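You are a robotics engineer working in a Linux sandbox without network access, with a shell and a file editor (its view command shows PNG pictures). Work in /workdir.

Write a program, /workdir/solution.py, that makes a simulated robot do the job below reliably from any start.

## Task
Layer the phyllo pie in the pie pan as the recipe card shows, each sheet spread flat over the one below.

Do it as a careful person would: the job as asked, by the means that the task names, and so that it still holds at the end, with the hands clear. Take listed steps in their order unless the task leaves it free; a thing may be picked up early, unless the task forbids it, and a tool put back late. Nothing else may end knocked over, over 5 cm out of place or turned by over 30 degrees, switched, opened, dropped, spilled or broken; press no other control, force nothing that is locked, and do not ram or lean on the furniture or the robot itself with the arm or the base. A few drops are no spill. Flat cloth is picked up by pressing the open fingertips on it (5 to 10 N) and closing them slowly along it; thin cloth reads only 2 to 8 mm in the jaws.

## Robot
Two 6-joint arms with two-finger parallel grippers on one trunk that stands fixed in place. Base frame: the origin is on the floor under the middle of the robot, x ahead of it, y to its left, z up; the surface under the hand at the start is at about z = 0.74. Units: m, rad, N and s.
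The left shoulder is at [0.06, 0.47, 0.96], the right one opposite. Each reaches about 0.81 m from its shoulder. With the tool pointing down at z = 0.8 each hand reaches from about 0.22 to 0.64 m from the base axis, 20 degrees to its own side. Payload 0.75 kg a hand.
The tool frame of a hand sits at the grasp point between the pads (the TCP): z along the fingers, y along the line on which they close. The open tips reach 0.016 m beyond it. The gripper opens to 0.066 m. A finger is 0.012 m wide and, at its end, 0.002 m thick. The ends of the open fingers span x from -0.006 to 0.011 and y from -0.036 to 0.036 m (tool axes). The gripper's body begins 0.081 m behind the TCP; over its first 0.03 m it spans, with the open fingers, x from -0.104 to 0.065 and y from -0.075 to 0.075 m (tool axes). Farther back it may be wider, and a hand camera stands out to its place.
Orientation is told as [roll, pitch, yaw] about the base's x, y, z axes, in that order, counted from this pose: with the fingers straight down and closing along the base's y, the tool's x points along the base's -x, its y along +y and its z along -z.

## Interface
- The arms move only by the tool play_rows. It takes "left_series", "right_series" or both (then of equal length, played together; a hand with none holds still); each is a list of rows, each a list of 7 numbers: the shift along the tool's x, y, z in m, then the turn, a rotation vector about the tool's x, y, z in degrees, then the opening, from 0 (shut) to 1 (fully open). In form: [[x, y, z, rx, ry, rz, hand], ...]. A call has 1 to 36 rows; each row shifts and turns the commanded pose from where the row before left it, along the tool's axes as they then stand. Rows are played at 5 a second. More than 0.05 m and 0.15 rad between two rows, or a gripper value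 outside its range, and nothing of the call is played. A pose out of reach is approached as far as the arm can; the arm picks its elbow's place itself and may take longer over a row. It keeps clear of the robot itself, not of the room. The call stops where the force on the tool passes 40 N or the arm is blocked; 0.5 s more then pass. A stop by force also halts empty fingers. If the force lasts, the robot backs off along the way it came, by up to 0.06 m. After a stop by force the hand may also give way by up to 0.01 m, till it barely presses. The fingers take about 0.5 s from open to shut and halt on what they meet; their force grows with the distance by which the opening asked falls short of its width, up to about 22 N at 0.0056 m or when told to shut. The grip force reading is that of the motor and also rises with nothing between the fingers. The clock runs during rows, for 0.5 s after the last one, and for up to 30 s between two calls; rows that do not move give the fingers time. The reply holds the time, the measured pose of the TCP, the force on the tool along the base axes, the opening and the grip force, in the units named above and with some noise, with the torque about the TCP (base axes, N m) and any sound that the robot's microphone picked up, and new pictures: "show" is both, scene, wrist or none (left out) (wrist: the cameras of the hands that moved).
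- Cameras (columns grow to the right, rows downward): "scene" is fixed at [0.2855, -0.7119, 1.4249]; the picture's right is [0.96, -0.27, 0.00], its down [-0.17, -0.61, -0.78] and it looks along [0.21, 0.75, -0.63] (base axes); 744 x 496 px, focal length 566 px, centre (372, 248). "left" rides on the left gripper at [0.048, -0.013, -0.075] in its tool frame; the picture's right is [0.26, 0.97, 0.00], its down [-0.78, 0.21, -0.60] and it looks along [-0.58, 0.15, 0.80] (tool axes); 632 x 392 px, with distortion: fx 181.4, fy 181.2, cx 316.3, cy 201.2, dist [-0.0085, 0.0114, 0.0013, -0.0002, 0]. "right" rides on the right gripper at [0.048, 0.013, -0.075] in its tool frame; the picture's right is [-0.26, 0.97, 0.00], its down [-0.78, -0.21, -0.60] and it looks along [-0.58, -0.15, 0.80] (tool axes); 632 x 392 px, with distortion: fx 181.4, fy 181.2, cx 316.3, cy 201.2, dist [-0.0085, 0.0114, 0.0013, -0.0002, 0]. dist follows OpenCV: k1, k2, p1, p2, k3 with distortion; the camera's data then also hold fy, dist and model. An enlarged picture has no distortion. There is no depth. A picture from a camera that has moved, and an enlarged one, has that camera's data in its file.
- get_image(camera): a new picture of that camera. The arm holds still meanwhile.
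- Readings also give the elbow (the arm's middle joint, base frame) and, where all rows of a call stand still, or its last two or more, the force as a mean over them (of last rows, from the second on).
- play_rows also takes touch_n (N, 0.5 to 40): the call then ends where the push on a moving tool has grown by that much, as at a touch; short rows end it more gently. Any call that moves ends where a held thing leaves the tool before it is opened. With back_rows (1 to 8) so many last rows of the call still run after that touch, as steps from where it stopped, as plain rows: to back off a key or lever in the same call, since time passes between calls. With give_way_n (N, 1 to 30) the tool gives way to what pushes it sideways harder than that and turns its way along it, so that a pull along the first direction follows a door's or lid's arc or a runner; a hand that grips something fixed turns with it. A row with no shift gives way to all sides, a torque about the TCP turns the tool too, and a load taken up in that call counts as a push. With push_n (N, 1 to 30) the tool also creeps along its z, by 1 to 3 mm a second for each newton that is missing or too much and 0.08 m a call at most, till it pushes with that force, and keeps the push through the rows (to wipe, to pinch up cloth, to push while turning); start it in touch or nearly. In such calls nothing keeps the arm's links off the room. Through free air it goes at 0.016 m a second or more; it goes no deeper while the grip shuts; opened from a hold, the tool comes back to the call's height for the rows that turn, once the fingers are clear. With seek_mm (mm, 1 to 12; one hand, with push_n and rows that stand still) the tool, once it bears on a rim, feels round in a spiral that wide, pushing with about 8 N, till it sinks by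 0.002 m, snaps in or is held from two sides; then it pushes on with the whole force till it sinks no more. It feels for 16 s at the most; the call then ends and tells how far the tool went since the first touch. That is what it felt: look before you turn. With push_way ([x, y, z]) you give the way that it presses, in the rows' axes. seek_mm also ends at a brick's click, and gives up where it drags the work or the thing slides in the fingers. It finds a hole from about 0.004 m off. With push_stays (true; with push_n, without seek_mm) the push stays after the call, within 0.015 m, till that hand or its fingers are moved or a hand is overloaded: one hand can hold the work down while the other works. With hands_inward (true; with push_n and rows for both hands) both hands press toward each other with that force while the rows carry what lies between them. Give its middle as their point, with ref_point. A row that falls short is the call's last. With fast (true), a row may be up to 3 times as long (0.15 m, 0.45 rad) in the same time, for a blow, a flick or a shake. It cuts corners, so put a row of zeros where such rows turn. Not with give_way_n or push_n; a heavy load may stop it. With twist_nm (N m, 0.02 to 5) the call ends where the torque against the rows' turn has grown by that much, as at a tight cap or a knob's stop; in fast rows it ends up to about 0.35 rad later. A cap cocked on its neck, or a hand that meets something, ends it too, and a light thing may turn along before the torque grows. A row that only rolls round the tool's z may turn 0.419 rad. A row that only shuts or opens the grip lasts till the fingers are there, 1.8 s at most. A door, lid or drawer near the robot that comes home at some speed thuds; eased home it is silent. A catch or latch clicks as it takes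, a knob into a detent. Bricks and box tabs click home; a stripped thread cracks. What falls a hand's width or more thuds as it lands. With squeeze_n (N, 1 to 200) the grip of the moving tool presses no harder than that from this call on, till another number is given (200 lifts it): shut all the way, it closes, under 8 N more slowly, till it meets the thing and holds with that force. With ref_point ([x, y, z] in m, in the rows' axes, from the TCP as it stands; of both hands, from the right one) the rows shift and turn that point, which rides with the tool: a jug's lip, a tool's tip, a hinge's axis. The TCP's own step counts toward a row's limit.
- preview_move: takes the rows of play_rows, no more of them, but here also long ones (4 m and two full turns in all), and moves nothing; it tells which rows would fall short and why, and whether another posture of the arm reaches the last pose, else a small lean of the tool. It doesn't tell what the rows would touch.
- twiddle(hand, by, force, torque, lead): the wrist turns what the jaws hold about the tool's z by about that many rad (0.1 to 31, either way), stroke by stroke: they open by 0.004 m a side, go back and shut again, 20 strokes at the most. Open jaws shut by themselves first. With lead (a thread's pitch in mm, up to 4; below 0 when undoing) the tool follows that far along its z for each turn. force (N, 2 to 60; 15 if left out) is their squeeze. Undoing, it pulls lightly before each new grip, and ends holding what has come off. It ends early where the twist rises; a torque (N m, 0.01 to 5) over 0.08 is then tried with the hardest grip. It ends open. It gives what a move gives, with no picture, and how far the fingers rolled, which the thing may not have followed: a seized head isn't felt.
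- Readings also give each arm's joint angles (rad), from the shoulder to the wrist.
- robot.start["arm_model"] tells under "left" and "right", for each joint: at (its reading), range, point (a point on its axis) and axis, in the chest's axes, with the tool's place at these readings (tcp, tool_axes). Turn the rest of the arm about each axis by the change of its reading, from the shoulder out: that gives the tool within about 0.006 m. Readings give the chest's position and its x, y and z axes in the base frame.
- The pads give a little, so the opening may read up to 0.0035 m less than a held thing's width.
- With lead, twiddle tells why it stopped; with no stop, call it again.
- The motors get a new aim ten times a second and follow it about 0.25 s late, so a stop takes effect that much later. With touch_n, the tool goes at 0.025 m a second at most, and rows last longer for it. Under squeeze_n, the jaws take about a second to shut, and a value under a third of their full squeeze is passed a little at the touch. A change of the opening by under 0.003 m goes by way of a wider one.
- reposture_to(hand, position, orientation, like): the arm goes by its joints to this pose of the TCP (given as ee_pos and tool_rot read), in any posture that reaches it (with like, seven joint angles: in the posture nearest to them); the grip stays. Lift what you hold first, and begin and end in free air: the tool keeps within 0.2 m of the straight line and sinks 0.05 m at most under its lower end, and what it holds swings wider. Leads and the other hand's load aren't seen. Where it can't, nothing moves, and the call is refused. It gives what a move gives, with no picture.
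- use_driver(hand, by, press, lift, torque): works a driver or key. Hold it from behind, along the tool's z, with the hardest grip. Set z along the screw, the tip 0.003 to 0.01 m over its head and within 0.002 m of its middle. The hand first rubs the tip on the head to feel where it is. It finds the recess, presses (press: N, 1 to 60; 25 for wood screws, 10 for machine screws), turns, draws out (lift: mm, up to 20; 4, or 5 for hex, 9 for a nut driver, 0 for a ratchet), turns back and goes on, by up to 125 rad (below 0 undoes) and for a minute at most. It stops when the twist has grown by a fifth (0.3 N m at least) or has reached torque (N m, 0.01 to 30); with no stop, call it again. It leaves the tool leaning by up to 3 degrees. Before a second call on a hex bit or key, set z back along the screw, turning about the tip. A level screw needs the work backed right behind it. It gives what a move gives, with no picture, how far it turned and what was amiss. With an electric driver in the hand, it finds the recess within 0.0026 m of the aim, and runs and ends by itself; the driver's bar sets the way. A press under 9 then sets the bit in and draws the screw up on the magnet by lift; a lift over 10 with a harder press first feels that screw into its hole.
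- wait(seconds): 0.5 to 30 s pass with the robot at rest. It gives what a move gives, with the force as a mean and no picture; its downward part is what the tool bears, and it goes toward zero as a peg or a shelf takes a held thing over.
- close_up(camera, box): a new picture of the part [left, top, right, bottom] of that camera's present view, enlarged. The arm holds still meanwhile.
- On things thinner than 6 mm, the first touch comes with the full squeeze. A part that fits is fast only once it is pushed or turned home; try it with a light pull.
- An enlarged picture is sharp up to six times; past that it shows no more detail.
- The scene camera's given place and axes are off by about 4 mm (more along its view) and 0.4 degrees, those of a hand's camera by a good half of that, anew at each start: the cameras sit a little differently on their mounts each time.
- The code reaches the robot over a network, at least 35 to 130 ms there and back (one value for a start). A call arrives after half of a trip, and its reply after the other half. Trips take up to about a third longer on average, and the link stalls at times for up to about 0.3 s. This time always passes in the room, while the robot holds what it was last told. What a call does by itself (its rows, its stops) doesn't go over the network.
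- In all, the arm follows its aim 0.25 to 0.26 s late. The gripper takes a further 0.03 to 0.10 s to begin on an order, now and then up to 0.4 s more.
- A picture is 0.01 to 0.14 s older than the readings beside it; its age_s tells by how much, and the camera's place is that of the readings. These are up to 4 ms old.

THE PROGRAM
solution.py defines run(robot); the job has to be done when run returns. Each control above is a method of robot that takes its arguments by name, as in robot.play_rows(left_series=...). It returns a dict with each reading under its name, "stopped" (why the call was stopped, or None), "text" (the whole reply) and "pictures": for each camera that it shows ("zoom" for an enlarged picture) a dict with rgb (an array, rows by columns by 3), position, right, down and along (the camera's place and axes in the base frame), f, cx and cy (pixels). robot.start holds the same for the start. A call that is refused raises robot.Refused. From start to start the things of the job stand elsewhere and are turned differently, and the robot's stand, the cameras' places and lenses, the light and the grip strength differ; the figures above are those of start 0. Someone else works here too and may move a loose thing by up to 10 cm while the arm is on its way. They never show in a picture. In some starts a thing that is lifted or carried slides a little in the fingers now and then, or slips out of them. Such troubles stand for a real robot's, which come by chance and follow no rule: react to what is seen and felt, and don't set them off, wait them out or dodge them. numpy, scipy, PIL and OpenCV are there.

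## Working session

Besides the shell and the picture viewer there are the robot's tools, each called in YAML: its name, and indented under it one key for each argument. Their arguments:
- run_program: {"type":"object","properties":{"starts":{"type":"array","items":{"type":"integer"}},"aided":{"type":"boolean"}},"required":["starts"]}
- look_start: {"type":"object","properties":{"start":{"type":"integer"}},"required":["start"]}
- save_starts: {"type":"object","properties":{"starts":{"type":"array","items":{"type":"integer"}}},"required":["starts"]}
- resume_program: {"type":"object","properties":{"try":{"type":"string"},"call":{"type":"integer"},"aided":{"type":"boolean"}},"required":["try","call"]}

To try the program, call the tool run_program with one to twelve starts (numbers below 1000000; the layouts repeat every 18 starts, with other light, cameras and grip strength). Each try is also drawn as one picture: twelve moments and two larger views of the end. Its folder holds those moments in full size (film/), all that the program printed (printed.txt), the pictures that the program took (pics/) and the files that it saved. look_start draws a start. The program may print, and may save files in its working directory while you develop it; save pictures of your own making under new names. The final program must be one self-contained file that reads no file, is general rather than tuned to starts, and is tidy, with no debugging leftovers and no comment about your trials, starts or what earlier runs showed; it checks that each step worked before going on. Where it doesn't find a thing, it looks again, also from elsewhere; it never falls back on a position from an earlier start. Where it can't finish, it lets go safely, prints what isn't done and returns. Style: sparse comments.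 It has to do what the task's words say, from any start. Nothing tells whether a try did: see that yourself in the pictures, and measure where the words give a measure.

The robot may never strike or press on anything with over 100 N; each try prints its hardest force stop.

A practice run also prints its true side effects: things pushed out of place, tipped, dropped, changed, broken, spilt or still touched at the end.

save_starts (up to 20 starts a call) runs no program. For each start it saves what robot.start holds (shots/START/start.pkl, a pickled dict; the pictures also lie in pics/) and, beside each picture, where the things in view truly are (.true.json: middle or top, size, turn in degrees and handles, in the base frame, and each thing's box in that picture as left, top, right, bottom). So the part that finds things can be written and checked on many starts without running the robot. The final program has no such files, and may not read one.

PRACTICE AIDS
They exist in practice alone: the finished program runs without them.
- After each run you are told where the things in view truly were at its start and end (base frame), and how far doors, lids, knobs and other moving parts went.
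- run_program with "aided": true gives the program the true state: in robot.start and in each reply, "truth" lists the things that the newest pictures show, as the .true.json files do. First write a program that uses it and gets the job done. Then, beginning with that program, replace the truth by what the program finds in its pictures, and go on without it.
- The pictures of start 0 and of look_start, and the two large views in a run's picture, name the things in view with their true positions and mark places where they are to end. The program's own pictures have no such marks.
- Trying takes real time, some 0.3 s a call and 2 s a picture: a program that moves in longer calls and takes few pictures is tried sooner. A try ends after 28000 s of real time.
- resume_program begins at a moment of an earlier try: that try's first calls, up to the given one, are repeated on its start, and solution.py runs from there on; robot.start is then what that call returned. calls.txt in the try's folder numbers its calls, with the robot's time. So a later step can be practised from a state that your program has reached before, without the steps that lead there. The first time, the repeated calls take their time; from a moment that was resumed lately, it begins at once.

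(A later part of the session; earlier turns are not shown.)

```bash
cd /workdir; cat src/a_core.py; cat src/c_plan.py
```

```text
"""Layers the phyllo pie: each sheet is taken by a corner and drawn into the pan."""
from collections import namedtuple
from contextlib import suppress
from functools import partial
from itertools import permutations, product

import cv2
import numpy as np
from scipy.interpolate import PchipInterpolator
from scipy.linalg import block_diag
from scipy.ndimage import gaussian_filter1d, maximum_filter, maximum_filter1d, minimum_filter1d
from scipy.spatial.transform import Rotation

rad, norm = np.radians, np.linalg.norm
UP = np.array([0., 0., 1.])
POINT_DOWN = np.diag([-1., 1., -1.])

TABLE, RIM, PAN_FLOOR, BOARD_TOP = 0.74, 0.764, 0.744, 0.77
PAN, BOARD, SHEET = (0.29, 0.225), (0.23, 0.27), (0.242, 0.178)
SIZES = {'pan': (0.284, 0.219, RIM - TABLE), 'board': (*BOARD, 0.015), 'sheet': (*SHEET, 0.001), 'mat': (0.2, 0.2, 0.008),
         'butter': (0.034, 0.034, 0.010), 'feta': (0.078, 0.046, 0.011)}
RECIPE = ('sheet', 'butter', 'sheet', 'feta', 'sheet')

SHOULDER = {'left': np.array([0.06, 0.47, 0.96]), 'right': np.array([0.06, -0.47, 0.96])}
SIDE, OTHER = {'left': 1, 'right': -1}, {'left': 'right', 'right': 'left'}
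UPPER_ARM, FOREARM, WRIST, ELBOW_SET = 0.3059, 0.300, 0.1997, 0.197
OFFSET_DOUBT = np.r_[rad((1.5, 1.2, 1.2, 3, 2, 2)), 0.003, 0.003, 0.003]
JAW, TIP = 0.066, 0.016
STAND_FRONT, STAND_TOP = 0.172, 0.83


# ---------------------------------------------------------------- geometry

def turn(vector):
    return Rotation.from_rotvec(vector).as_matrix()


def turn_of(R):
    return Rotation.from_matrix(R).as_rotvec()


def yawed(angle):
    return turn(angle * UP)


def unit(v):
    return v / norm(v, axis=-1, keepdims=True)


def dot(a, b):
    return (a * b).sum(-1)


def wrap(angle, period=2 * np.pi):
    return (angle + period / 2) % period - period / 2


def pointing(azimuth, pitch=0.):
    azimuth, pitch = np.broadcast_arrays(azimuth, pitch)
    return np.stack([np.cos(pitch) * np.cos(azimuth), np.cos(pitch) * np.sin(azimuth), -np.sin(pitch)], -1)


def bearing(v):
    return np.arctan2(v[..., 1], v[..., 0])


def frame(z, y):
    """Tool axes with this z, closing as nearly as possible along y."""
    y = unit(y - z * dot(y, z)[..., None])
    return np.stack([np.cross(y, z), y, z], -1)


def facing(azimuth, pitch):
    """Tool axes with the fingertips level with each other."""
    return frame(pointing(azimuth, pitch), pointing(np.asarray(azimuth) + np.pi / 2))


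def place(pose, points, z=0.):
    """Points given in the frame of a thing at pose (x, y, yaw), in the base frame."""
    points = np.asarray(points, float)
    if points.shape[-1] == 2:
        points = np.concatenate([points, np.zeros_like(points[..., :1])], -1)
    return points @ yawed(pose[2]).T + [pose[0], pose[1], z]


def local(pose, points):
    return (points - np.array([pose[0], pose[1], 0.])) @ yawed(pose[2])


def carried(pose, old, new):
    """Where a thing at pose gets to by the motion that takes old to new."""
    return np.r_[place(new, local(old, pose))[:2], pose[2] + new[2] - old[2]]


def within(pose, size, points, margin=0.):
    q = np.abs(local(pose, points))
    return (q[..., 0] < size[0] / 2 + margin) & (q[..., 1] < size[1] / 2 + margin)


def joints(side, p, R):
    """Joint angles (shoulder to wrist) and the wrist's distance from the shoulder."""
    d = p - WRIST * R[..., 2] - SHOULDER[side]
    far = norm(d, axis=-1)
    r = np.clip(far, 0.05, UPPER_ARM + FOREARM - 1e-4)
    azimuth, polar = np.arctan2(d[..., 1], d[..., 0]), np.arccos(d[..., 2] / far)
    upper = polar - np.arccos((UPPER_ARM ** 2 + r * r - FOREARM ** 2) / (2 * UPPER_ARM * r))
    fore = polar + np.arccos((FOREARM ** 2 + r * r - UPPER_ARM ** 2) / (2 * FOREARM * r))
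    M = np.swapaxes(facing(azimuth, fore - np.pi / 2), -1, -2) @ R
    s, q2 = -SIDE[side], upper - ELBOW_SET
    return np.stack([s * azimuth, q2, fore - q2, s * np.arctan2(M[..., 1, 2], M[..., 0, 2]),
                     np.arccos(np.clip(M[..., 2, 2], -1, 1)), s * np.arctan2(M[..., 2, 1], -M[..., 2, 0])], -1), far


def strain(side, p, R):
    """How far a pose lies beyond the arm's comfortable range; zero inside it."""
    q, far = joints(side, p, R)
    q = np.degrees(q)
    over = [(far - 0.592) / 0.005, (0.21 - far) / 0.005, (q[..., 1] - 66) / 3, (12 - q[..., 4]) / 4,
            (q[..., 4] - 119) / 3, (abs(q[..., 3]) - 150) / 8, (abs(q[..., 5]) - 160) / 5]
    return np.clip(over, 0, None).sum(0)


def levers(side, p, R):
    """How the hand turns and shifts with each joint, and with a shift along its own axes."""
    q, shoulder, wrist = joints(side, p, R)[0], SHOULDER[side], p - WRIST * R[:, 2]
    azimuth = -SIDE[side] * q[0]
    elbow = shoulder + UPPER_ARM * pointing(azimuth, q[1] + ELBOW_SET - np.pi / 2)
    hinge, forearm = pointing(azimuth + np.pi / 2), unit(wrist - elbow)
    axes = np.array([UP, hinge, hinge, forearm, turn(-SIDE[side] * q[3] * forearm) @ hinge, R[:, 2]])
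    shifts = np.cross(axes, p - np.array([shoulder, shoulder, elbow, wrist, wrist, wrist]))
    return np.block([[axes.T, np.zeros((3, 3))], [shifts.T, R]])


def reachable(side, p, R, limit=0.598):
    d = p - WRIST * R[:, 2] - SHOULDER[side]
    bend = np.arccos(d[2] / norm(d)) - ELBOW_SET - rad(68.5)
    limit = min(limit, (UPPER_ARM + FOREARM) * np.cos(max(bend, 0.)))
    return p - unit(d) * max(0., norm(d) - limit)


def shell(*spans):
    axes = [np.linspace(a, b, int((b - a) / 0.018) + 2) for a, b in spans]
    grid = np.stack(np.meshgrid(*axes), -1).reshape(-1, 3)
    return grid[((grid == grid.min(0)) | (grid == grid.max(0))).any(1)]


PALM = np.vstack([shell((-.02, .02), (-.075, .075), (-.1, -.071)), shell((.03, .064), (-.024, .024), (-.094, -.071)),
                  shell((-.116, -.03), (-.025, .025), (-.138, -.093)), shell((-.03, .03), (-.03, .03), (-.22, -.1))])


def hand_points(width):
    fingers = [(a * min(.006 + .33 * t, .027), b * (width / 2 + c * min(.002 + .42 * t, .026)), TIP - t)
               for t in np.linspace(0, .085, 11) for a in (-1, 1) for b in (-1, 1) for c in (0, 1)]
    return np.vstack([PALM, fingers])


# ---------------------------------------------------------------- arms

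class Unknown:
    """Numbers to be found from pictures; guess and spread (a covariance) tell what is known beforehand."""

    def __init__(self, guess, spread):
        self.value = self.guess = np.array(guess, float)
        self.spread = spread


class Arm:
    """Moves one hand through true poses, making up for the offsets, sag and friction of its joints."""

    def __init__(self, robot, side):
        self.robot, self.side, self.reply = robot, side, robot.start
        self.opening, self.white = min(1., self.width / JAW), None
        self.resync()
        # The offsets turn the hand by degrees, but hardly shift it while it points down.
        shifts = levers(side, *self.goal)[3:] / 0.004
        self.offsets = Unknown(np.zeros(9), np.linalg.inv(np.diag(OFFSET_DOUBT ** -2) + shifts.T @ shifts))
        self.seen_from, self.rest = self.goal[0], np.zeros(6)

    @property
    def width(self):
        return self.reply[self.side + '_width']

    def reading(self):
        R = Rotation.from_euler('xyz', self.reply[self.side + '_tool_rot']).as_matrix() @ POINT_DOWN
        return np.array(self.reply[self.side + '_ee_pos'], float), R

    def rest_at(self, p):
        """The error that the offsets left unexplained at the last look, which holds only near that place."""
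        return self.rest * np.exp(-(norm(p - self.seen_from) / 0.12) ** 2)

    def error(self, p, R):
        return levers(self.side, p, R) @ self.offsets.value + self.rest_at(p)

    def truly(self, pose):
        error = self.error(*pose)
        return pose[0] + error[3:], turn(error[:3]) @ pose[1]

    def as_read(self, p, R):
        pose = p, R
        for _ in range(2):
            error = self.error(*pose)
            pose = p - error[3:], turn(-error[:3]) @ R
        return reachable(self.side, *pose), pose[1]

    def pose(self):
        return self.truly(self.reading())

    def true_goal(self):
        return self.truly(self.goal)

    def resync(self):
        self.goal = self.command = self.reading()
        self.lift, self.trim = np.zeros(2), np.zeros(3)

    def aim(self, p, R, before, lift):
        q = joints(self.side, p, R)[0]
        shoulder, azimuth = SHOULDER[self.side], -SIDE[self.side] * q[0]
        out, axis = pointing(azimuth), pointing(azimuth - np.pi / 2)
        elbow = shoulder + UPPER_ARM * pointing(azimuth, q[1] + ELBOW_SET - np.pi / 2)
        weight = p - 0.1 * R[:, 2]
        sag = rad([3.5 * (weight - shoulder) @ out, 3.8 * (weight - elbow) @ out]).clip(1e-3)
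        lift = np.clip(lift - 8 * (q - before)[1:3] / sag, 0, 1)
        for centre, angle in ((elbow, lift[1] * sag[1]), (shoulder, lift[0] * sag[0])):
            T = turn(angle * axis)
            p, R = centre + T @ (p - centre), T @ R
        return reachable(self.side, p + self.trim, R, 0.601), R, q, lift

    def rows(self, path, step, swing):
        (p, R), (pc, Rc), opening, lift = self.goal, self.command, self.opening, self.lift
        q, out = joints(self.side, p, R)[0], []
        for p1, R1, *rest in path:
            p1, R1 = self.as_read(p1, R1)
            opening1, change = rest[0] if rest else opening, turn_of(R.T @ R1)
            count = int(np.ceil(max(norm(p1 - p) / step, norm(change) / swing, abs(opening1 - opening) / 0.2, 1)))
            for t in np.arange(1, count + 1) / count:
                Rg = R @ turn(change * t)
                pg = reachable(self.side, p + (p1 - p) * t, Rg)
                grip = float(np.clip(opening + (opening1 - opening) * t, 0, 1))
                pn, Rn, q, lift = self.aim(pg, Rg, q, lift)
                d, r = pn - pc, turn_of(Rc.T @ Rn)
                parts = int(np.ceil(max(norm(d) / 0.048, norm(r) / 0.145, 1e-9)))
                for _ in range(parts):
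                    row = [float(x) for x in (*(Rc.T @ d / parts), *np.degrees(r / parts), grip)]
                    pc, Rc = pc + d / parts, Rc @ turn(r / parts)
                    out.append((row, (pg, Rg), (pc, Rc), lift))
            p, R, opening = p1, R1, opening1
        return out

    def play(self, rows, **options):
        self.reply = self.robot.play_rows(**{self.side + '_series': rows}, **options)

    def move(self, path, step=0.025, swing=0.11, learn=0., **options):
        """Follows (position, axes[, opening]) poses; False where the hand did not get through."""
        rows = self.rows(path, step, swing)
        for i in range(0, len(rows), 36):
            part = rows[i:i + 36]
            self.play([r[0] for r in part], **options)
            row, self.goal, self.command, self.lift = part[-1]
            self.opening = row[6]
            miss = self.reading()[0] - self.goal[0]
            if self.reply['stopped'] or norm(miss) > 0.035 or 'out of reach' in self.reply['text']:
                self.resync()
                return False
        if learn and norm(miss) < 0.015:
            trim = self.trim - learn * miss
            self.trim = trim * min(1., 0.012 / max(norm(trim), 1e-9))
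        return True

    def grip(self, opening, rows=3, **options):
        self.opening = float(opening)
        self.play([[0.] * 6 + [self.opening]] * rows, **options)

    def jump(self, p, R):
        """Goes through free air by the joints."""
        p, R = self.as_read(p, R)
        like = np.insert(joints(self.side, p, R)[0], 2, 0.)
        orientation = Rotation.from_matrix(R @ POINT_DOWN).as_euler('xyz')
        self.reply = self.robot.reposture_to(hand=self.side, position=p.tolist(), orientation=orientation.tolist(),
                                             like=like.tolist())
        self.resync()
        if self.reply['stopped']:
            return False
        self.goal = self.command = (p, R)
        return True


# ---------------------------------------------------------------- planning

CORNER = np.array([-SHEET[0] / 2, SHEET[1] / 2])
GRIP_Z, BITE, ENTRY = 0.782, 0.019, 0.025
ASKEW = -np.arctan2(SHEET[1], SHEET[0])
DRAG_HEIGHT, DROP_HEIGHT, LAST_PULL, OVERSHOOT = 0.12, 0.026, 0.05, 0.02
VIA, SWEEP, BOW = (0.03, -0.1), rad(-22), 0.01
Plan = namedtuple('Plan', 'cost side flip tips axes')
Grip = namedtuple('Grip', 'cost width take put')


def overlap(p, R, width, pan, board, outside, inside, room=0.02):
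    """How deep the hand would stand in the room's things, given the heights in and around the pan."""
    P = p[..., None, :] + hand_points(width) @ np.swapaxes(R, -1, -2)
    floor = np.where(within(pan, PAN, P, 0.006), max(outside, RIM + 0.006), outside)
    floor[within(pan, PAN, P, -0.02)] = inside
    floor[within(board, BOARD, P, 0.002)] = BOARD_TOP + 0.004
    floor[P[..., 0] < STAND_FRONT + room] = STAND_TOP + 0.035
    card = np.minimum(TABLE + (local(pan, P)[..., 0] - 0.15) / 0.3, 1.03)
    floor = np.where(abs(local(pan, P)[..., 1]) < 0.2, np.maximum(floor, card), floor)
    return (floor - P[..., 2]).max(-1).clip(0, 0.03) / 0.002


def span(length, height, friction=0.45):
    """Ground covered by a strip that is lifted at one end and just begins to slide."""
    lying = np.linspace(length - 1e-3, 1e-3, 80)
    a, free = friction * lying, length - lying
    return np.interp(height, np.hypot(free, a) - a, lying + a * np.arcsinh(free / a))


def drag_path(sheet, held, pan, level):
    """The (fingertip, sheet's yaw, slope) along the way: over the rim corner first, then down along the diagonal.

    The way down bows to the left, so that the hanging near corner does not jam on the pan's right wall."""
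    diagonal = -CORNER - held
    length = norm(diagonal)
    start, end = place(sheet, -CORNER, BOARD_TOP), place(pan, -CORNER, level)
    crossing, ahead = place(pan, -CORNER + VIA, RIM), end + LAST_PULL * pointing(pan[2] + ASKEW)
    keys = [(*start, sheet[2], GRIP_Z - BOARD_TOP),
            (*(start + 0.2 * (crossing - start)), pan[2] + SWEEP, 0.9 * DRAG_HEIGHT),
            (*crossing, pan[2] + SWEEP, DRAG_HEIGHT),
            (*(ahead + OVERSHOOT * pointing(pan[2] + np.pi / 2)), pan[2], DRAG_HEIGHT),
            (*(end + 0.003 * pointing(pan[2] + ASKEW)), pan[2], DROP_HEIGHT)]
    stages = [(place(sheet, held, GRIP_Z), sheet[2], rad(35))]
    for k in range(1, 14):
        *tail, yaw, height = PchipInterpolator((0, 3, 6, 9, 13), keys)(k)
        aside = np.interp(k, (8, 10, 12, 13), (0, BOW, BOW, 0)) * pointing(pan[2] + np.pi / 2)
        tip = tail - span(length, height) * pointing(yaw + bearing(diagonal)) + height * UP + aside
        stages.append((tip, yaw, rad(np.interp(height, (DROP_HEIGHT, 0.13), (33, 55)))))
    return stages


def at_tip(tip, R, width=0., flip=1):
    """The TCP that puts the lower fingertip at tip."""
    return tip - TIP * R[..., 2] - flip * R[..., 1] * width / 2


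def scoop_path(sheet, z):
    """The lower fingertip before the overhanging corner, under it, raising it and ready to grip."""
    e, slope = unit(z * (1, 1, 0)), -z[..., 2:]
    x, y = np.moveaxis(e @ yawed(sheet[2]), -1, 0)[:2]
    edge = place(sheet, CORNER + (0.010, -0.010)) - 0.010 * e / np.maximum(x, -y)[..., None]
    low = np.maximum(0.763 - BITE * slope, TABLE + 0.007) * UP
    under = edge + BITE * np.sqrt(1 - slope ** 2) * e
    return (edge - ENTRY * e + low, under + low, under + 0.002 * e + 0.766 * UP, edge + (BITE + 0.003) * e + GRIP_Z * UP)


def cheapest(side, steps):
    """The cheapest way through (costs, positions, axes) options, one of each step, with little turning between."""
    wrists, z = [joints(side, p, R)[0][:, 3:] for _, p, R in steps], [R[..., 2] for *_, R in steps]
    total, back = steps[0][0], []
    for i in range(1, len(steps)):
        turning = 2 * ((wrists[i - 1][:, None] - wrists[i]) ** 2).sum(-1) + 20 * (1 - z[i - 1] @ z[i].T)
        ways = total[:, None] + turning * (0.6 if i == 1 else 1)
        back.append(ways.argmin(0))
        total = ways.min(0) + steps[i][0]
    picks = [total.argmin()]
    for b in back[::-1]:
        picks.append(b[picks[-1]])
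    return total.min(), [R[k] for (*_, R), k in zip(steps, picks[::-1])]


def heading(R, flip):
    """Where a hand would point if the sheet in its fingers were bent back flat."""
    z, normal = R[..., 2], -flip * R[..., 1]
    return bearing(z - (normal + UP) * z[..., 2:] / (1 + normal[..., 2:]))


def headed(z, azimuth, flip):
    """Tool axes with this z whose heading is azimuth."""
    mirror = unit(z - pointing(azimuth))
    return frame(z, flip * (UP - 2 * mirror * mirror[..., 2:]))


def plan_sheet(side, flip, sheet, board, pan, level, keep=None, gripped=None):
    """Chooses the hand's orientation all along the way; flip says which finger goes under the sheet.

    The sheet turns with the hand, so the hand has to keep the angle at which it took it."""
    def directions(skews, pitches):
        return pointing(sheet[2] + rad(skews)[:, None], rad(pitches)).reshape(-1, 3)

    def scooping():
        z = directions(range(-98, 15, 4), range(26, 59, 4)) if keep is None else keep[None]
        R, aside = frame(z, -flip * UP), wrap(bearing(z) - sheet[2] + rad(30))
        ps = [at_tip(tip, R, JAW, flip) for tip in scoop_path(sheet, z)[:2]]
        trouble = [3 * strain(side, p, R) + overlap(p, R, JAW, pan, board, TABLE + 0.005, level + 0.004) for p in ps]
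        steepness = np.degrees(np.arcsin(-z[:, 2]))
        return 10 * np.maximum(*trouble) + ((steepness - 38) / 10) ** 2 + (aside / rad(30)) ** 2, ps[1], R

    def holding(i, angle):
        (tip, yaw, slope), last = stages[i], i == len(stages) - 1
        if i == 0:
            R, width = frame(choices, -flip * pointing(yaw + ASKEW, slope - np.pi / 2)), 0.04
        else:
            R, width = headed(choices, yaw + angle, flip), 0.02 * last
        p, normal = at_tip(tip, R, width, flip), -flip * R[..., 1]
        twist, steeper = wrap(bearing(normal) - yaw - ASKEW), np.arccos(normal[:, 2]) - slope
        cost = (10 * strain(side, p, R) + (wrap(heading(R, flip) - yaw - angle) / rad(2)) ** 2
                + weights[i] * ((np.maximum(twist, -0.6 * twist) / rad(16 if i else 25)) ** 2 + (steeper / rad(30)) ** 2))
        cost, p, R = (a[np.argsort(cost)[:50]] for a in (cost, p, R))
        cost += 10 * overlap(p, R, width, pan, board, RIM + 0.004, level + 0.004)
        if last:
            cost += 10 * overlap(p + retreat(R), R, width, pan, board, TABLE, TABLE, 0.008)
        return cost, p, R

    held = CORNER + (0.018, -0.016) if keep is None else local(sheet, scoop_path(sheet, keep)[-1])[:2]
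    stages = drag_path(sheet, held, pan, level)
    weights = np.r_[5, np.ones(len(stages) - 5), 2, 3, 5, 8]
    choices, first = directions(range(-130, 101, 6), (25, 30, 35, 40, 45, 51, 58, 65, 73)), scooping()
    if gripped:
        R, yaw = gripped
        start = [first, (np.zeros(1), at_tip(stages[0][0], R[None]), R[None])]
        ways = [start + [holding(i, heading(R, flip) - yaw) for i in range(1, len(stages))]]
    else:
        ways = ([first] + [holding(i, angle) for i in range(len(stages))] for angle in rad(np.arange(-80, 31, 5)))
    cost, axes = min((cheapest(side, steps) for steps in ways), key=lambda way: way[0])
    return Plan(cost, side, flip, [stage[0] for stage in stages], axes)


def retreat(R):
    """The step that draws the fingers out from under a laid corner."""
    return 0.012 * UP - 0.035 * unit(R[..., 2] * (1, 1, 0))


def best_plan(*layout):
    return min((plan_sheet(side, flip, *layout) for side in SIDE for flip in (1, -1)), key=lambda plan: plan.cost)


def above(point, azimuth, pitch, R):
    """The TCP that has the fingertips just over the height of point, with the pads at it."""
    return at_tip(point + (0.002 + 0.007 * np.cos(pitch)) * UP + 0.005 * np.cos(pitch) * pointing(azimuth), R)


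def best_grip(item, others, pan, board, goal, keep=None):
    """The easiest way for the left hand to take a filling and set it down flat at goal."""
    middle, grips = place(item.pose, (0, 0)), []
    turns = pan[2] + rad(np.arange(-180, 180, 15))
    for pitch, room in product(rad((40, 45, 52, 60, 70, 80, 90)), (0.02, 0.012)):
        width, Rs = item.size[1] + room, facing(turns, pitch)
        ps = above(goal + 0.006 * UP, turns, pitch, Rs)
        putting = (10 * (strain('left', ps, Rs) + overlap(ps, Rs, width, pan, board, TABLE, TABLE))
                   + 3 * strain('left', ps + 0.07 * UP, Rs) + 2 * wrap(turns - pan[2], np.pi / 2) ** 2)
        for quarter, askew in product(range(0, 360, 90 if item.kind == 'butter' else 180), (0, -18, 18)):
            azimuth = item.pose[2] + rad(quarter + askew)
            sides = np.outer((0.5, -0.5), pointing(azimuth + np.pi / 2))
            over_mat = item.on.beyond(middle + sides * width).max(-1) < 0.008
            low = np.maximum(item.underside(middle + sides * item.size[1]), over_mat * (TABLE + item.on.thickness))
            R = turn(np.arctan2(low[0] - low[1], width) * pointing(azimuth)) @ facing(azimuth, pitch)
            p = above(middle + low.mean() * UP, azimuth, pitch, R)
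            cost = (10 * (strain('left', p, R) + overlap(p, R, width, pan, board, TABLE - 0.01, TABLE))
                    + 3 * strain('left', p + 0.08 * UP, R) + 4 * (np.pi / 2 - pitch) ** 2 - 150 * room + abs(askew))
            hand = p + hand_points(width) @ R.T
            for other in others:
                beside = hand[hand[:, 2] < other.underside(hand) + other.thickness + 0.003]
                cost += 4e3 * (0.004 - other.beyond(beside).max(-1)).max(initial=0)
            if keep is not None:
                cost += 50 * norm(turn_of(keep.T @ R)) ** 2
            costs = cost + putting + 0.3 * ((joints('left', ps, Rs)[0] - joints('left', p, R)[0])[:, 3:] ** 2).sum(1)
            grips.append(Grip(costs.min(), width, (p, R), (ps[costs.argmin()], Rs[costs.argmin()])))
    return min(grips, key=lambda grip: grip.cost)
```

```bash
cd /workdir; cat src/d_main.py
```

```text
# ---------------------------------------------------------------- the job

# Where the hands look from: x, y, z, azimuth and pitch of the left hand, mirrored for the right.
OUTLOOKS = ((0.245, 0.24, 1.25, -10, 72), (0.22, 0.29, 1.29, -15, 68), (0.24, 0.33, 1.2, -15, 74),
            (0.33, 0.3, 1.22, -20, 76))
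# The feta lies beside the butter below it, not on top, where it would slide off.
SLOTS = {'butter': ((0, 0.052), (0, -0.052)), 'feta': ((0.06, 0), (-0.06, 0))}
GRIPPED = {'butter': (0.029, 0.036), 'feta': (0.035, 0.0445)}
TRIES = 5


class Trouble(Exception):
    pass


class Cook:
    def __init__(self, robot):
        self.robot, self.arms = robot, {side: Arm(robot, side) for side in SIDE}
        self.outlooks, self.belief, self.level = dict.fromkeys(SIDE), Belief(), PAN_FLOOR
        self.views = self.room = self.board = self.mat = self.pan = None

    def look(self, side):
        return View(self.robot.get_image(camera=side)['pictures'][side], self.arms[side])

    def go(self, side, pose):
        arm, self.outlooks[side] = self.arms[side], None
        for _ in range(2):
            with suppress(self.robot.Refused):
                if arm.jump(*pose):
                    return
            arm.move([raised(arm.pose(), 0.08)])
        raise Trouble(f'the {side} arm was stopped on its way')

    def withdraw(self, outlook=OUTLOOKS[0]):
        x, y, z, azimuth, pitch = outlook
        for side, arm in sorted(self.arms.items(), key=lambda item: -item[1].pose()[0][2]):
            if self.outlooks[side] != outlook:
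                self.go(side, (np.array([x, SIDE[side] * y, z]), facing(SIDE[side] * rad(azimuth), rad(pitch))))
                arm.grip(0, 1)
                self.outlooks[side] = outlook

    def take_in(self):
        """Finds board, mat and pan where they stood, or else anew."""
        if self.room and self.belief.settle(well_supported(self.belief.fit(self.views, self.room, (10, 5, 3)), self.pan)):
            return True
        room = find_room(self.belief, self.views)
        if room:
            self.board, self.mat, self.pan = self.room = room
        return room

    def survey(self, wanted, find, first=0):
        """Looks over the table, from one place after another until find() gives something."""
        for i in range(len(OUTLOOKS)):
            self.withdraw(OUTLOOKS[(first + i) % len(OUTLOOKS)])
            self.views = [self.look(side) for side in SIDE]
            found = self.take_in() and find()
            if found:
                return found
        raise Trouble(f'cannot see {wanted}')

    def close_look(self, view, things, reaches, support=0.5):
        """Locates the hand among the things; False if the first of them is not where it was."""
        self.belief.fit([view], list(dict.fromkeys(things + self.room)), reaches)
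        moved = norm((things[0].pose - things[0].guess)[:2])
        good = self.belief.settle(things[0].support > support and moved < 0.03 and norm(view.value[3:]) < 0.012)
        if good:
            view.arm.seen_from, view.arm.rest = view.pivot, view.value
        return good

    def give_up(self):
        """Opens the hands where they are and takes them away."""
        with suppress(Trouble, self.robot.Refused):
            for side, arm in self.arms.items():
                if self.outlooks[side] is None:
                    arm.grip(1)
            self.withdraw()

    # ------------------------------------------------------------ sheets

    def top_sheet(self):
        sheet = find_top_sheet(self.views, self.board)
        if sheet:
            self.belief.fit(self.views, [sheet], (6, 4, 3))
            return self.belief.settle(sheet.support > 0.4) and sheet

    def scoop(self, sheet):
        """Slips one finger under the sheet's overhanging corner and shuts; gives the plan if the corner is held."""
        def poses(height=0.):
            R = plan.axes[0]
            return [(at_tip(tip + height * UP, R, JAW, plan.flip), R) for tip in scoop_path(sheet.pose, R[:, 2])]

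        plan = best_plan(sheet.pose, self.board.pose, self.pan.pose, self.level)
        arm = self.arms[plan.side]
        self.go(plan.side, poses(0.11)[0])
        arm.move([(*poses(0.09)[0], 1.), poses(0.07)[0]], step=0.02, squeeze_n=200)
        for height, reaches in ((0.03, (30, 15, 8, 4)), (0., (12, 6, 4))):
            if not self.close_look(self.look(plan.side), [sheet], reaches):
                arm.move([poses(0.11)[0]])
                return None
            plan = plan_sheet(plan.side, plan.flip, sheet.pose, self.board.pose, self.pan.pose, self.level,
                              plan.axes[0][:, 2])
            arm.move([poses(height)[0]], step=0.015, learn=0.7)
        tip, R = scoop_path(sheet.pose, plan.axes[0][:, 2])[-1], plan.axes[1]
        closing = [(at_tip(tip + 0.003 * UP * (w < 0.6), R, w * JAW, plan.flip), R, w) for w in (0.6, 0.45, 0.3, 0.15, 0.)]
        if arm.move(poses()[1:2], step=0.008):
            arm.move(poses()[2:] + closing, step=0.008)
            arm.grip(0, 2)
            if holds_sheet(arm, 0.0008) and norm(arm.pose()[0] - closing[-1][0]) < 0.015:
                yaw = sheet.pose[2] + swivel(self.look(OTHER[plan.side]), sheet)
                return plan_sheet(plan.side, plan.flip, sheet.pose, self.board.pose, self.pan.pose, self.level,
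                                  plan.axes[0][:, 2], (arm.pose()[1], yaw))
        self.let_go(arm)

    def let_go(self, arm):
        """Opens a little and draws the fingers out from under the sheet."""
        p, R = arm.true_goal()
        flip, opening = -np.sign(R[2, 1]), max(arm.opening, 0.3)
        tip = p + TIP * R[:, 2] + flip * R[:, 1] * arm.opening * JAW / 2
        steps = [(0, (arm.opening + opening) / 2), (0, opening), (retreat(R), opening)]
        arm.move([(at_tip(tip + step, R, w * JAW, flip), R, w) for step, w in steps], step=0.012)
        arm.move([raised(arm.true_goal(), 0.1)], step=0.015)

    def drag(self, plan):
        arm = self.arms[plan.side]
        path = [(at_tip(tip, R), R) for tip, R in zip(plan.tips[1:], plan.axes[2:])]
        for i in range(0, len(path), 4):
            arm.move(path[i:i + 4], step=0.012, swing=0.07)
            if not holds_sheet(arm):
                break
        self.let_go(arm)

    def lies_spread(self, below, taken):
        """Whether dough fills the pan and hides the filling below, and the sheet taken is gone from the board."""
        rest = find_top_sheet(self.views, self.board)
        return (filled(self.views, self.pan, self.level) > 0.8 and (not rest or rest.pose[1] < taken.pose[1] - 0.015)
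                and not (below and fillings_in_pan(self.views, below, self.pan)))

    def add_sheet(self, below):
        for attempt in range(TRIES):
            sheet = self.survey('a sheet on the board', self.top_sheet, attempt)
            plan = self.scoop(sheet)
            if plan:
                self.drag(plan)
                self.survey('the sheet lie spread in the pan', lambda: self.lies_spread(below, sheet))
                self.level += SIZES['sheet'][2]
                return
        raise Trouble('cannot get hold of the sheet')

    # ------------------------------------------------------------ fillings

    def loose_fillings(self, kind):
        found = find_fillings(self.views[0], kind, self.mat, [self.board, self.pan])
        self.belief.fit(self.views[:1], found + [self.mat], (4, 3))
        fillings = [Shape(kind, filling.pose, self.mat) for filling in found if filling.support > 0.55]
        self.belief.settle(False)
        return fillings

    def slot(self, offset):
        return place(self.pan.pose, offset, self.level)

    def spot(self, view, fillings, reaches):
        """Finds the fillings again from close by; None if the first is gone."""
        self.belief.fit([view], self.room, 3 * np.array(reaches))
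        near = filling_near(view, fillings[0].kind, fillings[0].pose, 0.04)
        fillings = [Shape(f.kind, near[1] if near and f is fillings[0] else f.pose, self.mat) for f in fillings]
        return fillings if self.close_look(view, fillings, reaches, 0.4) else None

    def pick(self, item, others, offset):
        """Takes the filling gently; gives the grip if it is held."""
        def choose(keep=None):
            return best_grip(item, others, self.pan.pose, self.board.pose, self.slot(offset), keep)

        arm, grip = self.arms['left'], choose()
        self.go('left', raised(grip.take, 0.11))
        arm.move([(*raised(grip.take, 0.085), 1.), raised(grip.take, 0.07)], step=0.015)
        for height, reaches in ((0.035, (15, 8, 4)), (0.018, (10, 5, 4))):
            seen = self.spot(self.look('left'), [item] + others, reaches)
            if not seen:
                arm.move([raised(grip.take, 0.11)])
                return None
            item, *others = seen
            grip = choose(grip.take[1])
            arm.move([raised(grip.take, height + 0.02), raised(grip.take, height)], step=0.015, learn=0.7)
        opening = min(1., grip.width / JAW)
        arm.move([(*raised(grip.take, 0.016), opening), grip.take], step=0.006, learn=0.5)
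        for height in (0., 0.003, 0.006):
            if height:
                arm.move([raised(grip.take, height)])
            arm.grip(0, 8, squeeze_n=3)
            if arm.width < GRIPPED[item.kind][1]:
                break
        held = holds(arm, item)
        if not held:
            arm.grip(opening)
        arm.move([raised(grip.take, 0.09)], step=0.015)
        return grip if held and holds(arm, item) else None

    def put(self, item, grip):
        arm = self.arms['left']
        arm.move([raised(grip.put, 0.09), raised(grip.put, 0.03)], learn=0.7)
        held = holds(arm, item)
        if held:
            arm.move([grip.put], step=0.006)
        arm.grip(min(1., (item.size[1] + 0.012) / JAW))
        arm.move([raised(arm.true_goal(), 0.1)], step=0.015)
        return held

    def take_stock(self, kind, begun):
        """The free slots in the pan and the fillings to go there; None if the count does not add up."""
        free = list(SLOTS[kind])
        for pose in fillings_in_pan(self.views, kind, self.pan)[:len(free)]:
            free.remove(min(free, key=lambda offset: norm(self.slot(offset)[:2] - pose[:2])))
        items = self.loose_fillings(kind)
        if len(items) == len(free) or (items and free and not begun):
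            return free, items[:len(free)]

    def add_fillings(self, kind):
        brought = 0
        for tries in range(len(SLOTS[kind]) + TRIES):
            free, items = self.survey(f'all the {kind}', lambda: self.take_stock(kind, brought), tries - brought)
            if not free:
                self.level += 0.004
                return
            around = items + (self.loose_fillings('feta') if kind == 'butter' else [])
            beside = {item: [other for other in around if other is not item] for item in items}
            cost = {(item, offset): best_grip(item, beside[item], self.pan.pose, self.board.pose, self.slot(offset)).cost
                    for item in items for offset in free}
            pairs = min((list(zip(items, order)) for order in permutations(free)), key=lambda ps: sum(map(cost.get, ps)))
            item, offset = min(pairs, key=cost.get)
            grip = self.pick(item, beside[item], offset)
            if grip and self.put(item, grip):
                brought += 1
        raise Trouble(f'cannot bring the {kind} into the pan')


def raised(pose, height):
    return pose[0] + height * UP, pose[1]


def holds_sheet(arm, least=0.0004):
    return least < arm.width < 0.01


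def holds(arm, item):
    return GRIPPED[item.kind][0] < arm.width < GRIPPED[item.kind][1]


def run(robot):
    cook, below = Cook(robot), None
    for done, layer in enumerate(RECIPE):
        try:
            if layer == 'sheet':
                cook.add_sheet(below)
            else:
                cook.add_fillings(layer)
        except (Trouble, robot.Refused) as trouble:
            print(f'Stopped: {trouble}. Not done: {", ".join(RECIPE[done:])}.')
            cook.give_up()
            return
        below = layer
    print('The pie is layered.')
```

```bash
cd /workdir; cat src/b_see.py
```

```text
# ---------------------------------------------------------------- seeing

# The fingers' silhouettes in the left camera, in focal lengths from the picture's centre.
SHUT_FINGERS = [[(-1.2, 1.2), (-.68, .35), (-.6, 0), (-.47, -.16), (-.3, -.13), (.03, -.23), (.52, .05), (.8, .08),
                 (.93, .38), (1.2, 1.2)]]
OPEN_FINGERS = [[(-1.8, -.38), (-1.1, -.27), (-.31, -.3), (-.3, -.22), (-.95, 1.2), (-1.8, 1.2)],
                [(.29, -.04), (.33, -.14), (1., .2), (1.4, .25), (1.8, .5), (1.8, 1.2), (.5, 1.2)]]

VIEW_DOUBT, SHAPE_DRIFT, EDGE_WEIGHT = np.repeat([0.012, 0.002], 3), np.array([0.001, 0.001, 0.004]), 0.09


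def sample(image, uv):
    uv = np.float32(uv - 0.5)
    flat = uv.reshape(-1, uv.shape[-2], 2)
    return cv2.remap(image, flat, None, cv2.INTER_LINEAR).reshape(uv.shape[:-1] + image.shape[2:])


def ramp(value, low, high):
    return np.clip((value - low) / (high - low), 0, 1)


def hues(rgb):
    """Brightness, redness and yellowness of colours given relative to the table's."""
    r, g, b = np.moveaxis(rgb + 0.04, -1, 0)
    return g - 0.04, np.log(r / g), np.log(g / b)


def gold(rgb):
    return 1.4 * rgb[..., 1] - rgb[..., 2]


def likeness(kind, rgb):
    light, red, yellow = hues(rgb)
    if kind == 'sheet':
        return ramp(light, 1.1, 1.3) * ramp(yellow, 0.03, 0.08) * ramp(yellow, 0.38, 0.28)
    if kind == 'board':
        return ramp(red, 0.12, 0.24) * ramp(yellow, 0.6, 0.45)
    if kind == 'mat':
        return ramp(red + yellow, -0.2, -0.45)
    if kind == 'butter':
        return ramp(yellow, 0.13, 0.25) * ramp(red, 0.35, 0.25) * ramp(light, 0.3, 0.5)
    return ramp(light, 1.1, 1.45) * ramp(yellow, 0.13, 0.07)


class View(Unknown):
    """A picture; unknown is the error (turn about the TCP, then shift) of its camera beyond the arm's offsets."""

    def __init__(self, picture, arm):
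        self.picture, self.arm = picture, arm
        self.rgb = cv2.GaussianBlur(np.asarray(picture['rgb'], np.float32), (0, 0), 0.6)
        self.position = np.array(picture['position'], float)
        self.axes = np.array([picture[k] for k in ('right', 'down', 'along')], float)
        self.focal = np.array([picture['f'], picture.get('fy', picture['f'])])
        self.centre = np.array([picture['cx'], picture['cy']])
        self.pivot, self.levers = arm.reading()[0], levers(arm.side, *arm.reading())
        super().__init__(arm.rest_at(self.pivot), np.diag(VIEW_DOUBT ** 2))
        free = np.ones(self.rgb.shape[:2], np.uint8)
        for finger in (SHUT_FINGERS if arm.width < 0.01 else OPEN_FINGERS):
            cv2.fillPoly(free, [np.int32(np.array(finger) * (SIDE[arm.side], 1) * self.focal + self.centre)], 0)
        self.free = cv2.erode(free, np.ones((7, 7)), borderValue=0).astype(np.float32)
        if arm.white is None:
            rgb, seen = self.look_at(place((0.48, 0, 0), square(0.45, 0.01)[27:63], TABLE), 1.)
            arm.white = np.median(rgb[seen], 0)

    def eye(self):
        error = self.levers @ self.arm.offsets.value + self.value
        T = turn(error[:3])
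        return self.pivot + error[3:] + T @ (self.position - self.pivot), self.axes @ T.T

    def project(self, points):
        position, axes = self.eye()
        d = (points - position) @ axes.T
        xy = d[..., :2] / np.maximum(d[..., 2:], 0.3 * norm(d, axis=-1, keepdims=True))
        k1, k2, p1, p2, k3 = self.picture.get('dist', (0,) * 5)
        x, y, r = xy[..., 0], xy[..., 1], dot(xy, xy)
        s = 1 + r * (k1 + r * (k2 + r * k3))
        bent = np.stack([x * s + 2 * p1 * x * y + p2 * (r + 2 * x * x),
                         y * s + p1 * (r + 2 * y * y) + 2 * p2 * x * y], -1)
        return bent * self.focal + self.centre

    def colours(self, uv, white=None):
        return sample(self.rgb, uv) / (self.arm.white if white is None else white), sample(self.free, uv) > 0.99

    def look_at(self, points, white=None):
        """Colours at these points and whether they are in sight."""
        return self.colours(self.project(points), white)


class Shape(Unknown):
    """A flat rectangular thing at pose (x, y, yaw), lying on another shape or on the table."""

    def __init__(self, kind, pose, on=None):
        super().__init__(pose, np.diag(np.square((0.05, 0.05, 0.3))))
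        self.kind, self.on, self.support = kind, on, 0.
        self.size, self.thickness = np.array(SIZES[kind][:2]), SIZES[kind][2]

    @property
    def pose(self):
        return self.value

    def outline(self, spacing=0.005):
        points, normals = [], []
        margin = {'pan': 0.025, 'board': 0.012, 'mat': 0.012}.get(self.kind, 0.004)
        for axis in (0, 1):
            half = self.size[1 - axis] / 2 - margin
            along = np.linspace(-half, half, max(int(2 * half / spacing), 10))
            for normal in (np.eye(2)[axis], -np.eye(2)[axis]):
                points.append(normal * self.size / 2 + np.outer(along, np.eye(2)[1 - axis]))
                normals.append(np.tile(normal, (len(along), 1)))
        return np.vstack(points), np.vstack(normals)

    def underside(self, P):
        """Heights of the thing's underside at these points."""
        flat = np.zeros(P.shape[:-1])
        if self.on is None:
            return flat + (BOARD_TOP - self.thickness if self.kind == 'board' else TABLE)
        top, beyond = self.on.underside(P) + self.on.thickness, self.on.beyond
        if self.kind == 'sheet':
            return np.maximum(top - 13 * beyond(P).max(-1).clip(0) ** 2, TABLE)
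        middle = beyond(place(self.pose, (0, 0)))
        corners = beyond(place(self.pose, self.size / 2 * [(1, 1), (1, -1), (-1, 1), (-1, -1)]))
        if corners.min(0).max() > -0.002:
            return flat + TABLE
        edge, tipped = middle.argmax(), ramp(middle.max(), -0.002, 0.004)
        return top - tipped * self.on.thickness * beyond(P)[..., edge] / max(corners[:, edge].max(), 0.01)

    def beyond(self, P):
        return abs(local(self.pose, P)[..., :2]) - self.size / 2

    def rim(self, eye):
        """Points of the outline as seen from eye, in the thing's own frame, and their outward normals."""
        points, normals = self.outline()
        P = place(self.pose, points)
        side_shows = dot(place((0, 0, self.pose[2]), normals), eye - P) > 0
        return np.c_[points, self.underside(P) + self.thickness * ~(side_shows & (self.kind in SOLID_COLOURED))], normals


SOLID_COLOURED = ('board', 'mat', 'butter')
FILLING_TOP, TINTS = 0.755, {'butter': 0.3, 'feta': -0.05}


def wall_shows(P, outward, eye):
    return dot(outward, eye - P) < 0.2 * (eye[2] - RIM)


def edge_strength(kind, rgb):
    """How much each place along outward colour profiles looks like that thing's edge."""
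    light, red, yellow = hues(rgb)
    if kind == 'pan':
        return 5 * gaussian_filter1d(light, 1.5, order=1) * ramp(gaussian_filter1d(light, 1.5), 1.1, 0.9)
    light = light / (light.mean(-1, keepdims=True) + 0.1)
    tint = {'board': red, 'mat': -(red + yellow) / 2, 'butter': gold(rgb) / 2}.get(kind, light)
    return -5 * gaussian_filter1d(tint, 2., order=1)


def match(view, shape, covers, reach):
    """Finds the shape's edges within reach pixels of where they are expected."""
    eye = view.eye()[0]
    points, normals = shape.rim(eye)
    P, normals = place(shape.pose, points), place((0, 0, shape.pose[2]), normals)
    uv = view.project(P)
    along = view.project(P + 1e-3 * np.cross(UP, normals)) - uv
    across = unit(along[:, ::-1] * (1, -1) + 1e-9)
    across *= np.sign(dot(across, view.project(P + 1e-3 * normals) - uv))[:, None]
    offsets = np.arange(-reach - 2, reach + 2.1, 0.5)
    rgb, seen = view.colours(uv[:, None] + offsets[:, None] * across[:, None])
    seen = minimum_filter1d(seen, 7)
    shown = seen[:, len(offsets) // 2] & (norm(along, axis=1) > 0.1) & (unit(eye - P)[:, 2] > 0.35)
    if shape.kind == 'pan':
        dough = likeness('sheet', rgb[:, len(offsets) // 2 - 4:len(offsets) // 2 + 1]).mean(1)
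        shown &= wall_shows(P, normals, eye) & (dough < 0.4)
    if shape.kind == 'sheet':
        shown &= points[:, 1] > -SHEET[1] / 2 + 1e-3
    for cover in covers:
        through = P + (eye - P) * ((cover.underside(P) - P[:, 2]) / (eye[2] - P[:, 2]))[:, None]
        shown &= cover.beyond(through).max(-1) > 0.003
    strength = edge_strength(shape.kind, rgb) * seen
    best = 4 + (strength * np.exp(-0.5 * (offsets / (1.5 * reach)) ** 2))[:, 4:-4].argmax(1)
    low, peak, high = (strength[np.arange(len(best)), best + i] for i in (-1, 0, 1))
    found = shown & (peak > 0.05) & (peak >= np.maximum(low, high))
    offset = offsets[best] + 0.25 * (high - low) / np.maximum(2 * peak - low - high, 1e-6)
    tolerance = np.maximum(2, 0.002 * view.focal[0] / norm(P - eye, axis=1))
    return points[found], across[found], (dot(uv, across) + offset)[found], tolerance[found], shown.sum()


class Belief:
    """All that the accepted pictures have shown of arms, cameras and things, as one normal distribution."""

    def __init__(self):
        self.parts, self.spread, self.pending = [], np.zeros((0, 0)), None

    def fit(self, views, shapes, reaches):
        """Adjusts all unknowns until the outlines lie on the pictures' edges; notes how well each is supported."""
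        parts = list(dict.fromkeys(self.parts + [view.arm.offsets for view in views] + views + shapes))
        ends = np.cumsum([len(part.guess) for part in parts])
        columns = {part: slice(end - len(part.guess), end) for part, end in zip(parts, ends)}
        spread = block_diag(self.spread, *(part.spread for part in parts[len(self.parts):]))
        for shape in shapes:
            spread[columns[shape], columns[shape]] += np.diag(SHAPE_DRIFT ** 2)
        prior = np.linalg.inv(spread)

        def misses(view, shape, points, across, target, *_):
            """The edges' misses in pixels, and how they change with the unknowns."""
            P = place(shape.pose, points)
            miss, *moved = (dot(view.project(P + step), across) - target for step in 1e-4 * np.eye(4, 3, -1))
            slope, slopes = (np.array(moved) - miss).T / 1e-4, np.zeros((len(miss), ends[-1]))
            slopes[:, columns[view]] = -np.c_[np.cross(P - view.pivot, slope), slope]
            slopes[:, columns[view.arm.offsets]] = slopes[:, columns[view]] @ view.levers
            slopes[:, columns[shape]] = np.c_[slope[:, :2], np.cross(P - place(shape.pose, (0, 0)), slope)[:, 2]]
            return miss, slopes

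        for reach in reaches:
            matches = [(view, shape, *match(view, shape, [s for s in shapes if s.on is shape], reach))
                       for view in views for shape in shapes]
            for scale in np.maximum(0.7, reach * np.array([0.5, 0.25, 0.12])):
                miss, slopes = map(np.concatenate, zip(*(misses(*m) for m in matches)))
                weighted = slopes.T * EDGE_WEIGHT / (1 + (miss / scale) ** 2)
                away = np.concatenate([part.value - part.guess for part in parts])
                known = prior + weighted @ slopes
                step = np.linalg.solve(known, prior @ away + weighted @ miss)
                for part in parts:
                    part.value = part.value - step[columns[part]]
        self.pending = parts, known
        counts = np.reshape([((abs(misses(*m)[0]) < m[-2]).sum(), m[-1]) for m in matches], (len(views), -1, 2))
        for shape, (hits, shown) in zip(shapes, counts.sum(0)):
            shape.support = hits / (shown + 5)
        return counts[..., 0] / (counts[..., 1] + 5)

    def settle(self, good):
        """Takes the last fit over if it is good, else forgets it."""
        parts, known = self.pending
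        for part in parts:
            part.value = part.guess = part.value if good else part.guess
        if good:
            self.parts, self.spread = parts, np.linalg.inv(known)
        return good


def square(half, cell):
    steps = np.arange(-half, half, cell) + cell / 2
    return np.stack(np.meshgrid(steps, steps, indexing='ij'), -1)


def mean_over(image, size, cell):
    return cv2.blur(np.float32(image), tuple(int(s / cell / 2) * 2 + 1 for s in size[::-1]),
                    borderType=cv2.BORDER_REPLICATE)


def patch_score(views, kind, P, cell):
    """How well a rectangle around each point has the thing's colour while its surroundings do not."""
    size, scores = np.array(SIZES[kind][:2]), []
    outer = size + size[1] / 3
    share = size.prod() / outer.prod()
    for view in views:
        rgb, seen = view.look_at(P)
        mask, sure = likeness(kind, rgb) * seen, 1.
        if kind == 'board':
            mask, sure = np.maximum(mask, likeness('sheet', rgb)), ramp(mean_over(mask, size, cell), -0.02, 0.03)
        mask = np.where(seen, mask, 0.4)
        inside = mean_over(mask, size, cell)
        scores.append(sure * (inside - 0.7 * (mean_over(mask, outer, cell) - share * inside) / (1 - share)))
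    return np.max(scores, 0)


def outline_score(views, kind, P, cell, on_dough=False):
    """How well all four edges of the thing show around each point."""
    sights, size, total = [(view.eye()[0], *view.look_at(P)) for view in views], SIZES[kind], 1.
    for axis, sign in product((0, 1), (1, -1)):
        edges, weights = 0.03, 0.1
        for eye, rgb, seen in sights:
            light, red, yellow = hues(rgb)
            seen = minimum_filter1d(seen, 5, axis)
            if kind == 'pan':
                inside = np.roll(light, 2 * sign, axis)
                edge = ramp(light / (inside + 0.01), 1.05, 1.25) * ramp(inside, 1., 0.8) * (abs(red + yellow) < 0.25)
                edge = maximum_filter1d(edge, 3, axis)
                seen &= wall_shows(P, sign * unit(P.take(1, axis) - P.take(0, axis))[0], eye)
                seen &= np.roll(likeness('sheet', rgb), sign, axis) < 0.5
            else:
                tint = gold(rgb) if kind == 'butter' else np.where(yellow < 0.2, np.log(light + 0.05), -3)
                if on_dough:
                    tint = np.log(rgb[..., 2] + 0.05) * (-1.5 if kind == 'butter' else 2.5)
                edge = sum(share * ramp(np.roll(tint, k * sign, axis) - np.roll(tint, -k * sign, axis), 0.05, 0.35)
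                           for k, share in ((3, 0.7), (1, 0.3)))
            edges, weights = edges + edge * seen, weights + seen
        line = mean_over(edges / weights, np.roll((cell, 0.8 * size[1 - axis]), axis), cell)
        total = total * np.roll(line, -sign * round(size[axis] / 2 / cell), axis).clip(0.02)
    return total ** 0.25


def search(score_of, views, kind, z, centre, distance, cell, yaws, avoid=()):
    """Places within that distance of centre where a thing of this kind seems to lie, as (score, pose), best first."""
    found, (length, width, _) = [], SIZES[kind]
    grid = square(distance + length / 2 + 0.015, cell)
    for yaw in yaws:
        P = place((*centre[:2], yaw), grid, z)
        score = score_of(views, kind, P, cell)
        score[(P[..., 0] < 0.22) | (P[..., 0] > 0.76) | (norm(grid, axis=-1) > distance)] = 0
        for shape in avoid:
            score[shape.beyond(P).max(-1) < 0.3 * width] = 0
        peaks = np.argwhere((score == maximum_filter(score, 9)) & (score > 0.25))
        found += [(float(score[i, j]), np.r_[P[i, j, :2], yaw]) for i, j in peaks]
    best = []
    for score, pose in sorted(found, key=lambda f: -f[0]):
        if all(norm(pose[:2] - other[:2]) > 0.9 * width for _, other in best):
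            best.append((score, pose))
    return best


def fan(middle, half, step):
    return middle + rad(np.arange(-half, half + 1, step))


def well_supported(supports, pan):
    """Whether both cameras see board and mat where they are thought to be, and the pan shows."""
    return supports[:, :2].min() > 0.3 and supports[:, :2].mean() > 0.55 and pan.support > 0.3


def find_room(belief, views):
    """Board, mat and pan, sought all over the table; None if one is not seen."""
    for lean in 0.035 * np.vstack([np.zeros(6), np.eye(2, 6), -np.eye(2, 6)]):
        views[0].value, views[1].value = lean, -lean
        found = [search(patch_score, views, 'board', BOARD_TOP, (0.48, -0.22), 0.3, 0.006, fan(0, 36, 6)),
                 search(patch_score, views, 'mat', TABLE, (0.48, 0.3), 0.3, 0.006, fan(0, 42, 6))]
        if not all(found):
            continue
        room = [Shape(kind, best[0][1]) for kind, best in zip(('board', 'mat'), found)]
        supports = belief.fit(views, room, (25, 14, 8, 4))
        for _, pose in search(outline_score, views, 'pan', RIM, (0.48, 0.05), 0.27, 0.003, fan(0, 21, 3), room)[:1]:
            room.append(Shape('pan', pose))
            supports = belief.fit(views, room, (4, 4, 3))
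        if belief.settle(len(room) == 3 and well_supported(supports, room[2]) and room[2].support > 0.5):
            return room


def coverage(views, kind, P):
    """How much each of these points looks like that kind of thing; nan where no camera sees it."""
    sights = [view.look_at(P) for view in views]
    count = sum(seen.astype(float) for _, seen in sights)
    return sum(likeness(kind, rgb) * seen for rgb, seen in sights) / np.where(count, count, np.nan)


def find_top_sheet(views, board):
    """The uppermost sheet of the shingled pile, which is the leftmost."""
    grid = square(0.16, 0.002)[50:110]
    covered = np.nan_to_num(coverage(views[-1:], 'sheet', place(board.pose, grid, BOARD_TOP))).mean(0) > 0.5
    if covered.sum() * 0.002 < 0.7 * SHEET[1]:
        return None
    middle = place(board.pose, (-0.019, grid[0, covered, 1].max() - SHEET[1] / 2))
    return Shape('sheet', (*middle[:2], board.pose[2]), board)


def swivel(view, sheet):
    """By how much the sheet has been turned about its near left corner, judged by its left edge."""
    angle, aside, along = np.meshgrid(fan(0, 16, 0.5), np.arange(-0.006, 0.007, 0.001), np.arange(0.1, 0.235, 0.003))
    sights = []
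    for side in (-0.003, 0.003):
        P = place(sheet.pose, CORNER + np.stack([along, along * np.tan(angle) + aside + side], -1))
        sights.append(view.look_at(P + sheet.underside(P)[..., None] * UP))
    (inner, seen), (outer, _) = sights
    edge = (seen * (inner - outer)[..., 1].clip(0) / inner[..., 1].clip(1) * likeness('sheet', inner)).mean(-1)
    return angle[..., 0].flat[edge.argmax()] if edge.max() > 0.1 else 0.


def filling_near(view, kind, centre, distance):
    """The (score, pose) of a filling of this kind within that distance of centre."""
    found = search(outline_score, [view], kind, TABLE + 0.013, centre, distance, 0.0015,
                   fan(0, 42 if kind == 'butter' else 87, 6))
    return found[0] if found and found[0][0] > 0.45 else None


def find_fillings(view, kind, mat, avoid):
    """Fillings of this kind on the mat or the table, surest first."""
    rough = search(patch_score, [view], kind, TABLE + 0.013, (0.48, 0.3), 0.38, 0.004, rad((0, 45, 90, 135)), avoid)
    found = filter(None, (filling_near(view, kind, pose, 0.025) for _, pose in rough[:8]))
    fillings = []
    for _, pose in sorted(found, key=lambda f: -f[0]):
        if all(norm(pose[:2] - other.pose[:2]) > 0.03 for other in fillings):
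            fillings.append(Shape(kind, pose, mat))
    return fillings


def yellower(views, kind, pose):
    """By how much a filling at this pose in the pan is yellower than the dough around it."""
    def yellowness(points):
        sights = [view.look_at(place(pose, points, FILLING_TOP)) for view in views]
        return np.concatenate([hues(rgb)[2][seen] for rgb, seen in sights])

    return np.median(yellowness(square(0.35, 0.07) * SIZES[kind][:2])) - np.percentile(yellowness(square(0.06, 0.005)), 65)


def fillings_in_pan(views, kind, pan):
    """Poses of the fillings of this kind that lie open on the dough."""
    found = search(partial(outline_score, on_dough=True), views, kind, FILLING_TOP, pan.pose, 0.16, 0.002,
                   fan(0, 40 if kind == 'butter' else 85, 10))
    return [pose for score, pose in found if score > 0.5 and within(pan.pose, PAN, pose, -0.01)
            and yellower(views, kind, pose) / TINTS[kind] > 1]


def filled(views, pan, level):
    """The share of a sheet's place in the pan that is bright with dough."""
    sights = [view.look_at(place(pan.pose, square(0.1, 0.005)[:, 6:34], level)) for view in views]
    seen = np.any([seen for _, seen in sights], 0)
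    return np.any([seen & (rgb[..., 1] > 1.1) for rgb, seen in sights], 0).sum() / max(seen.sum(), 1)
```

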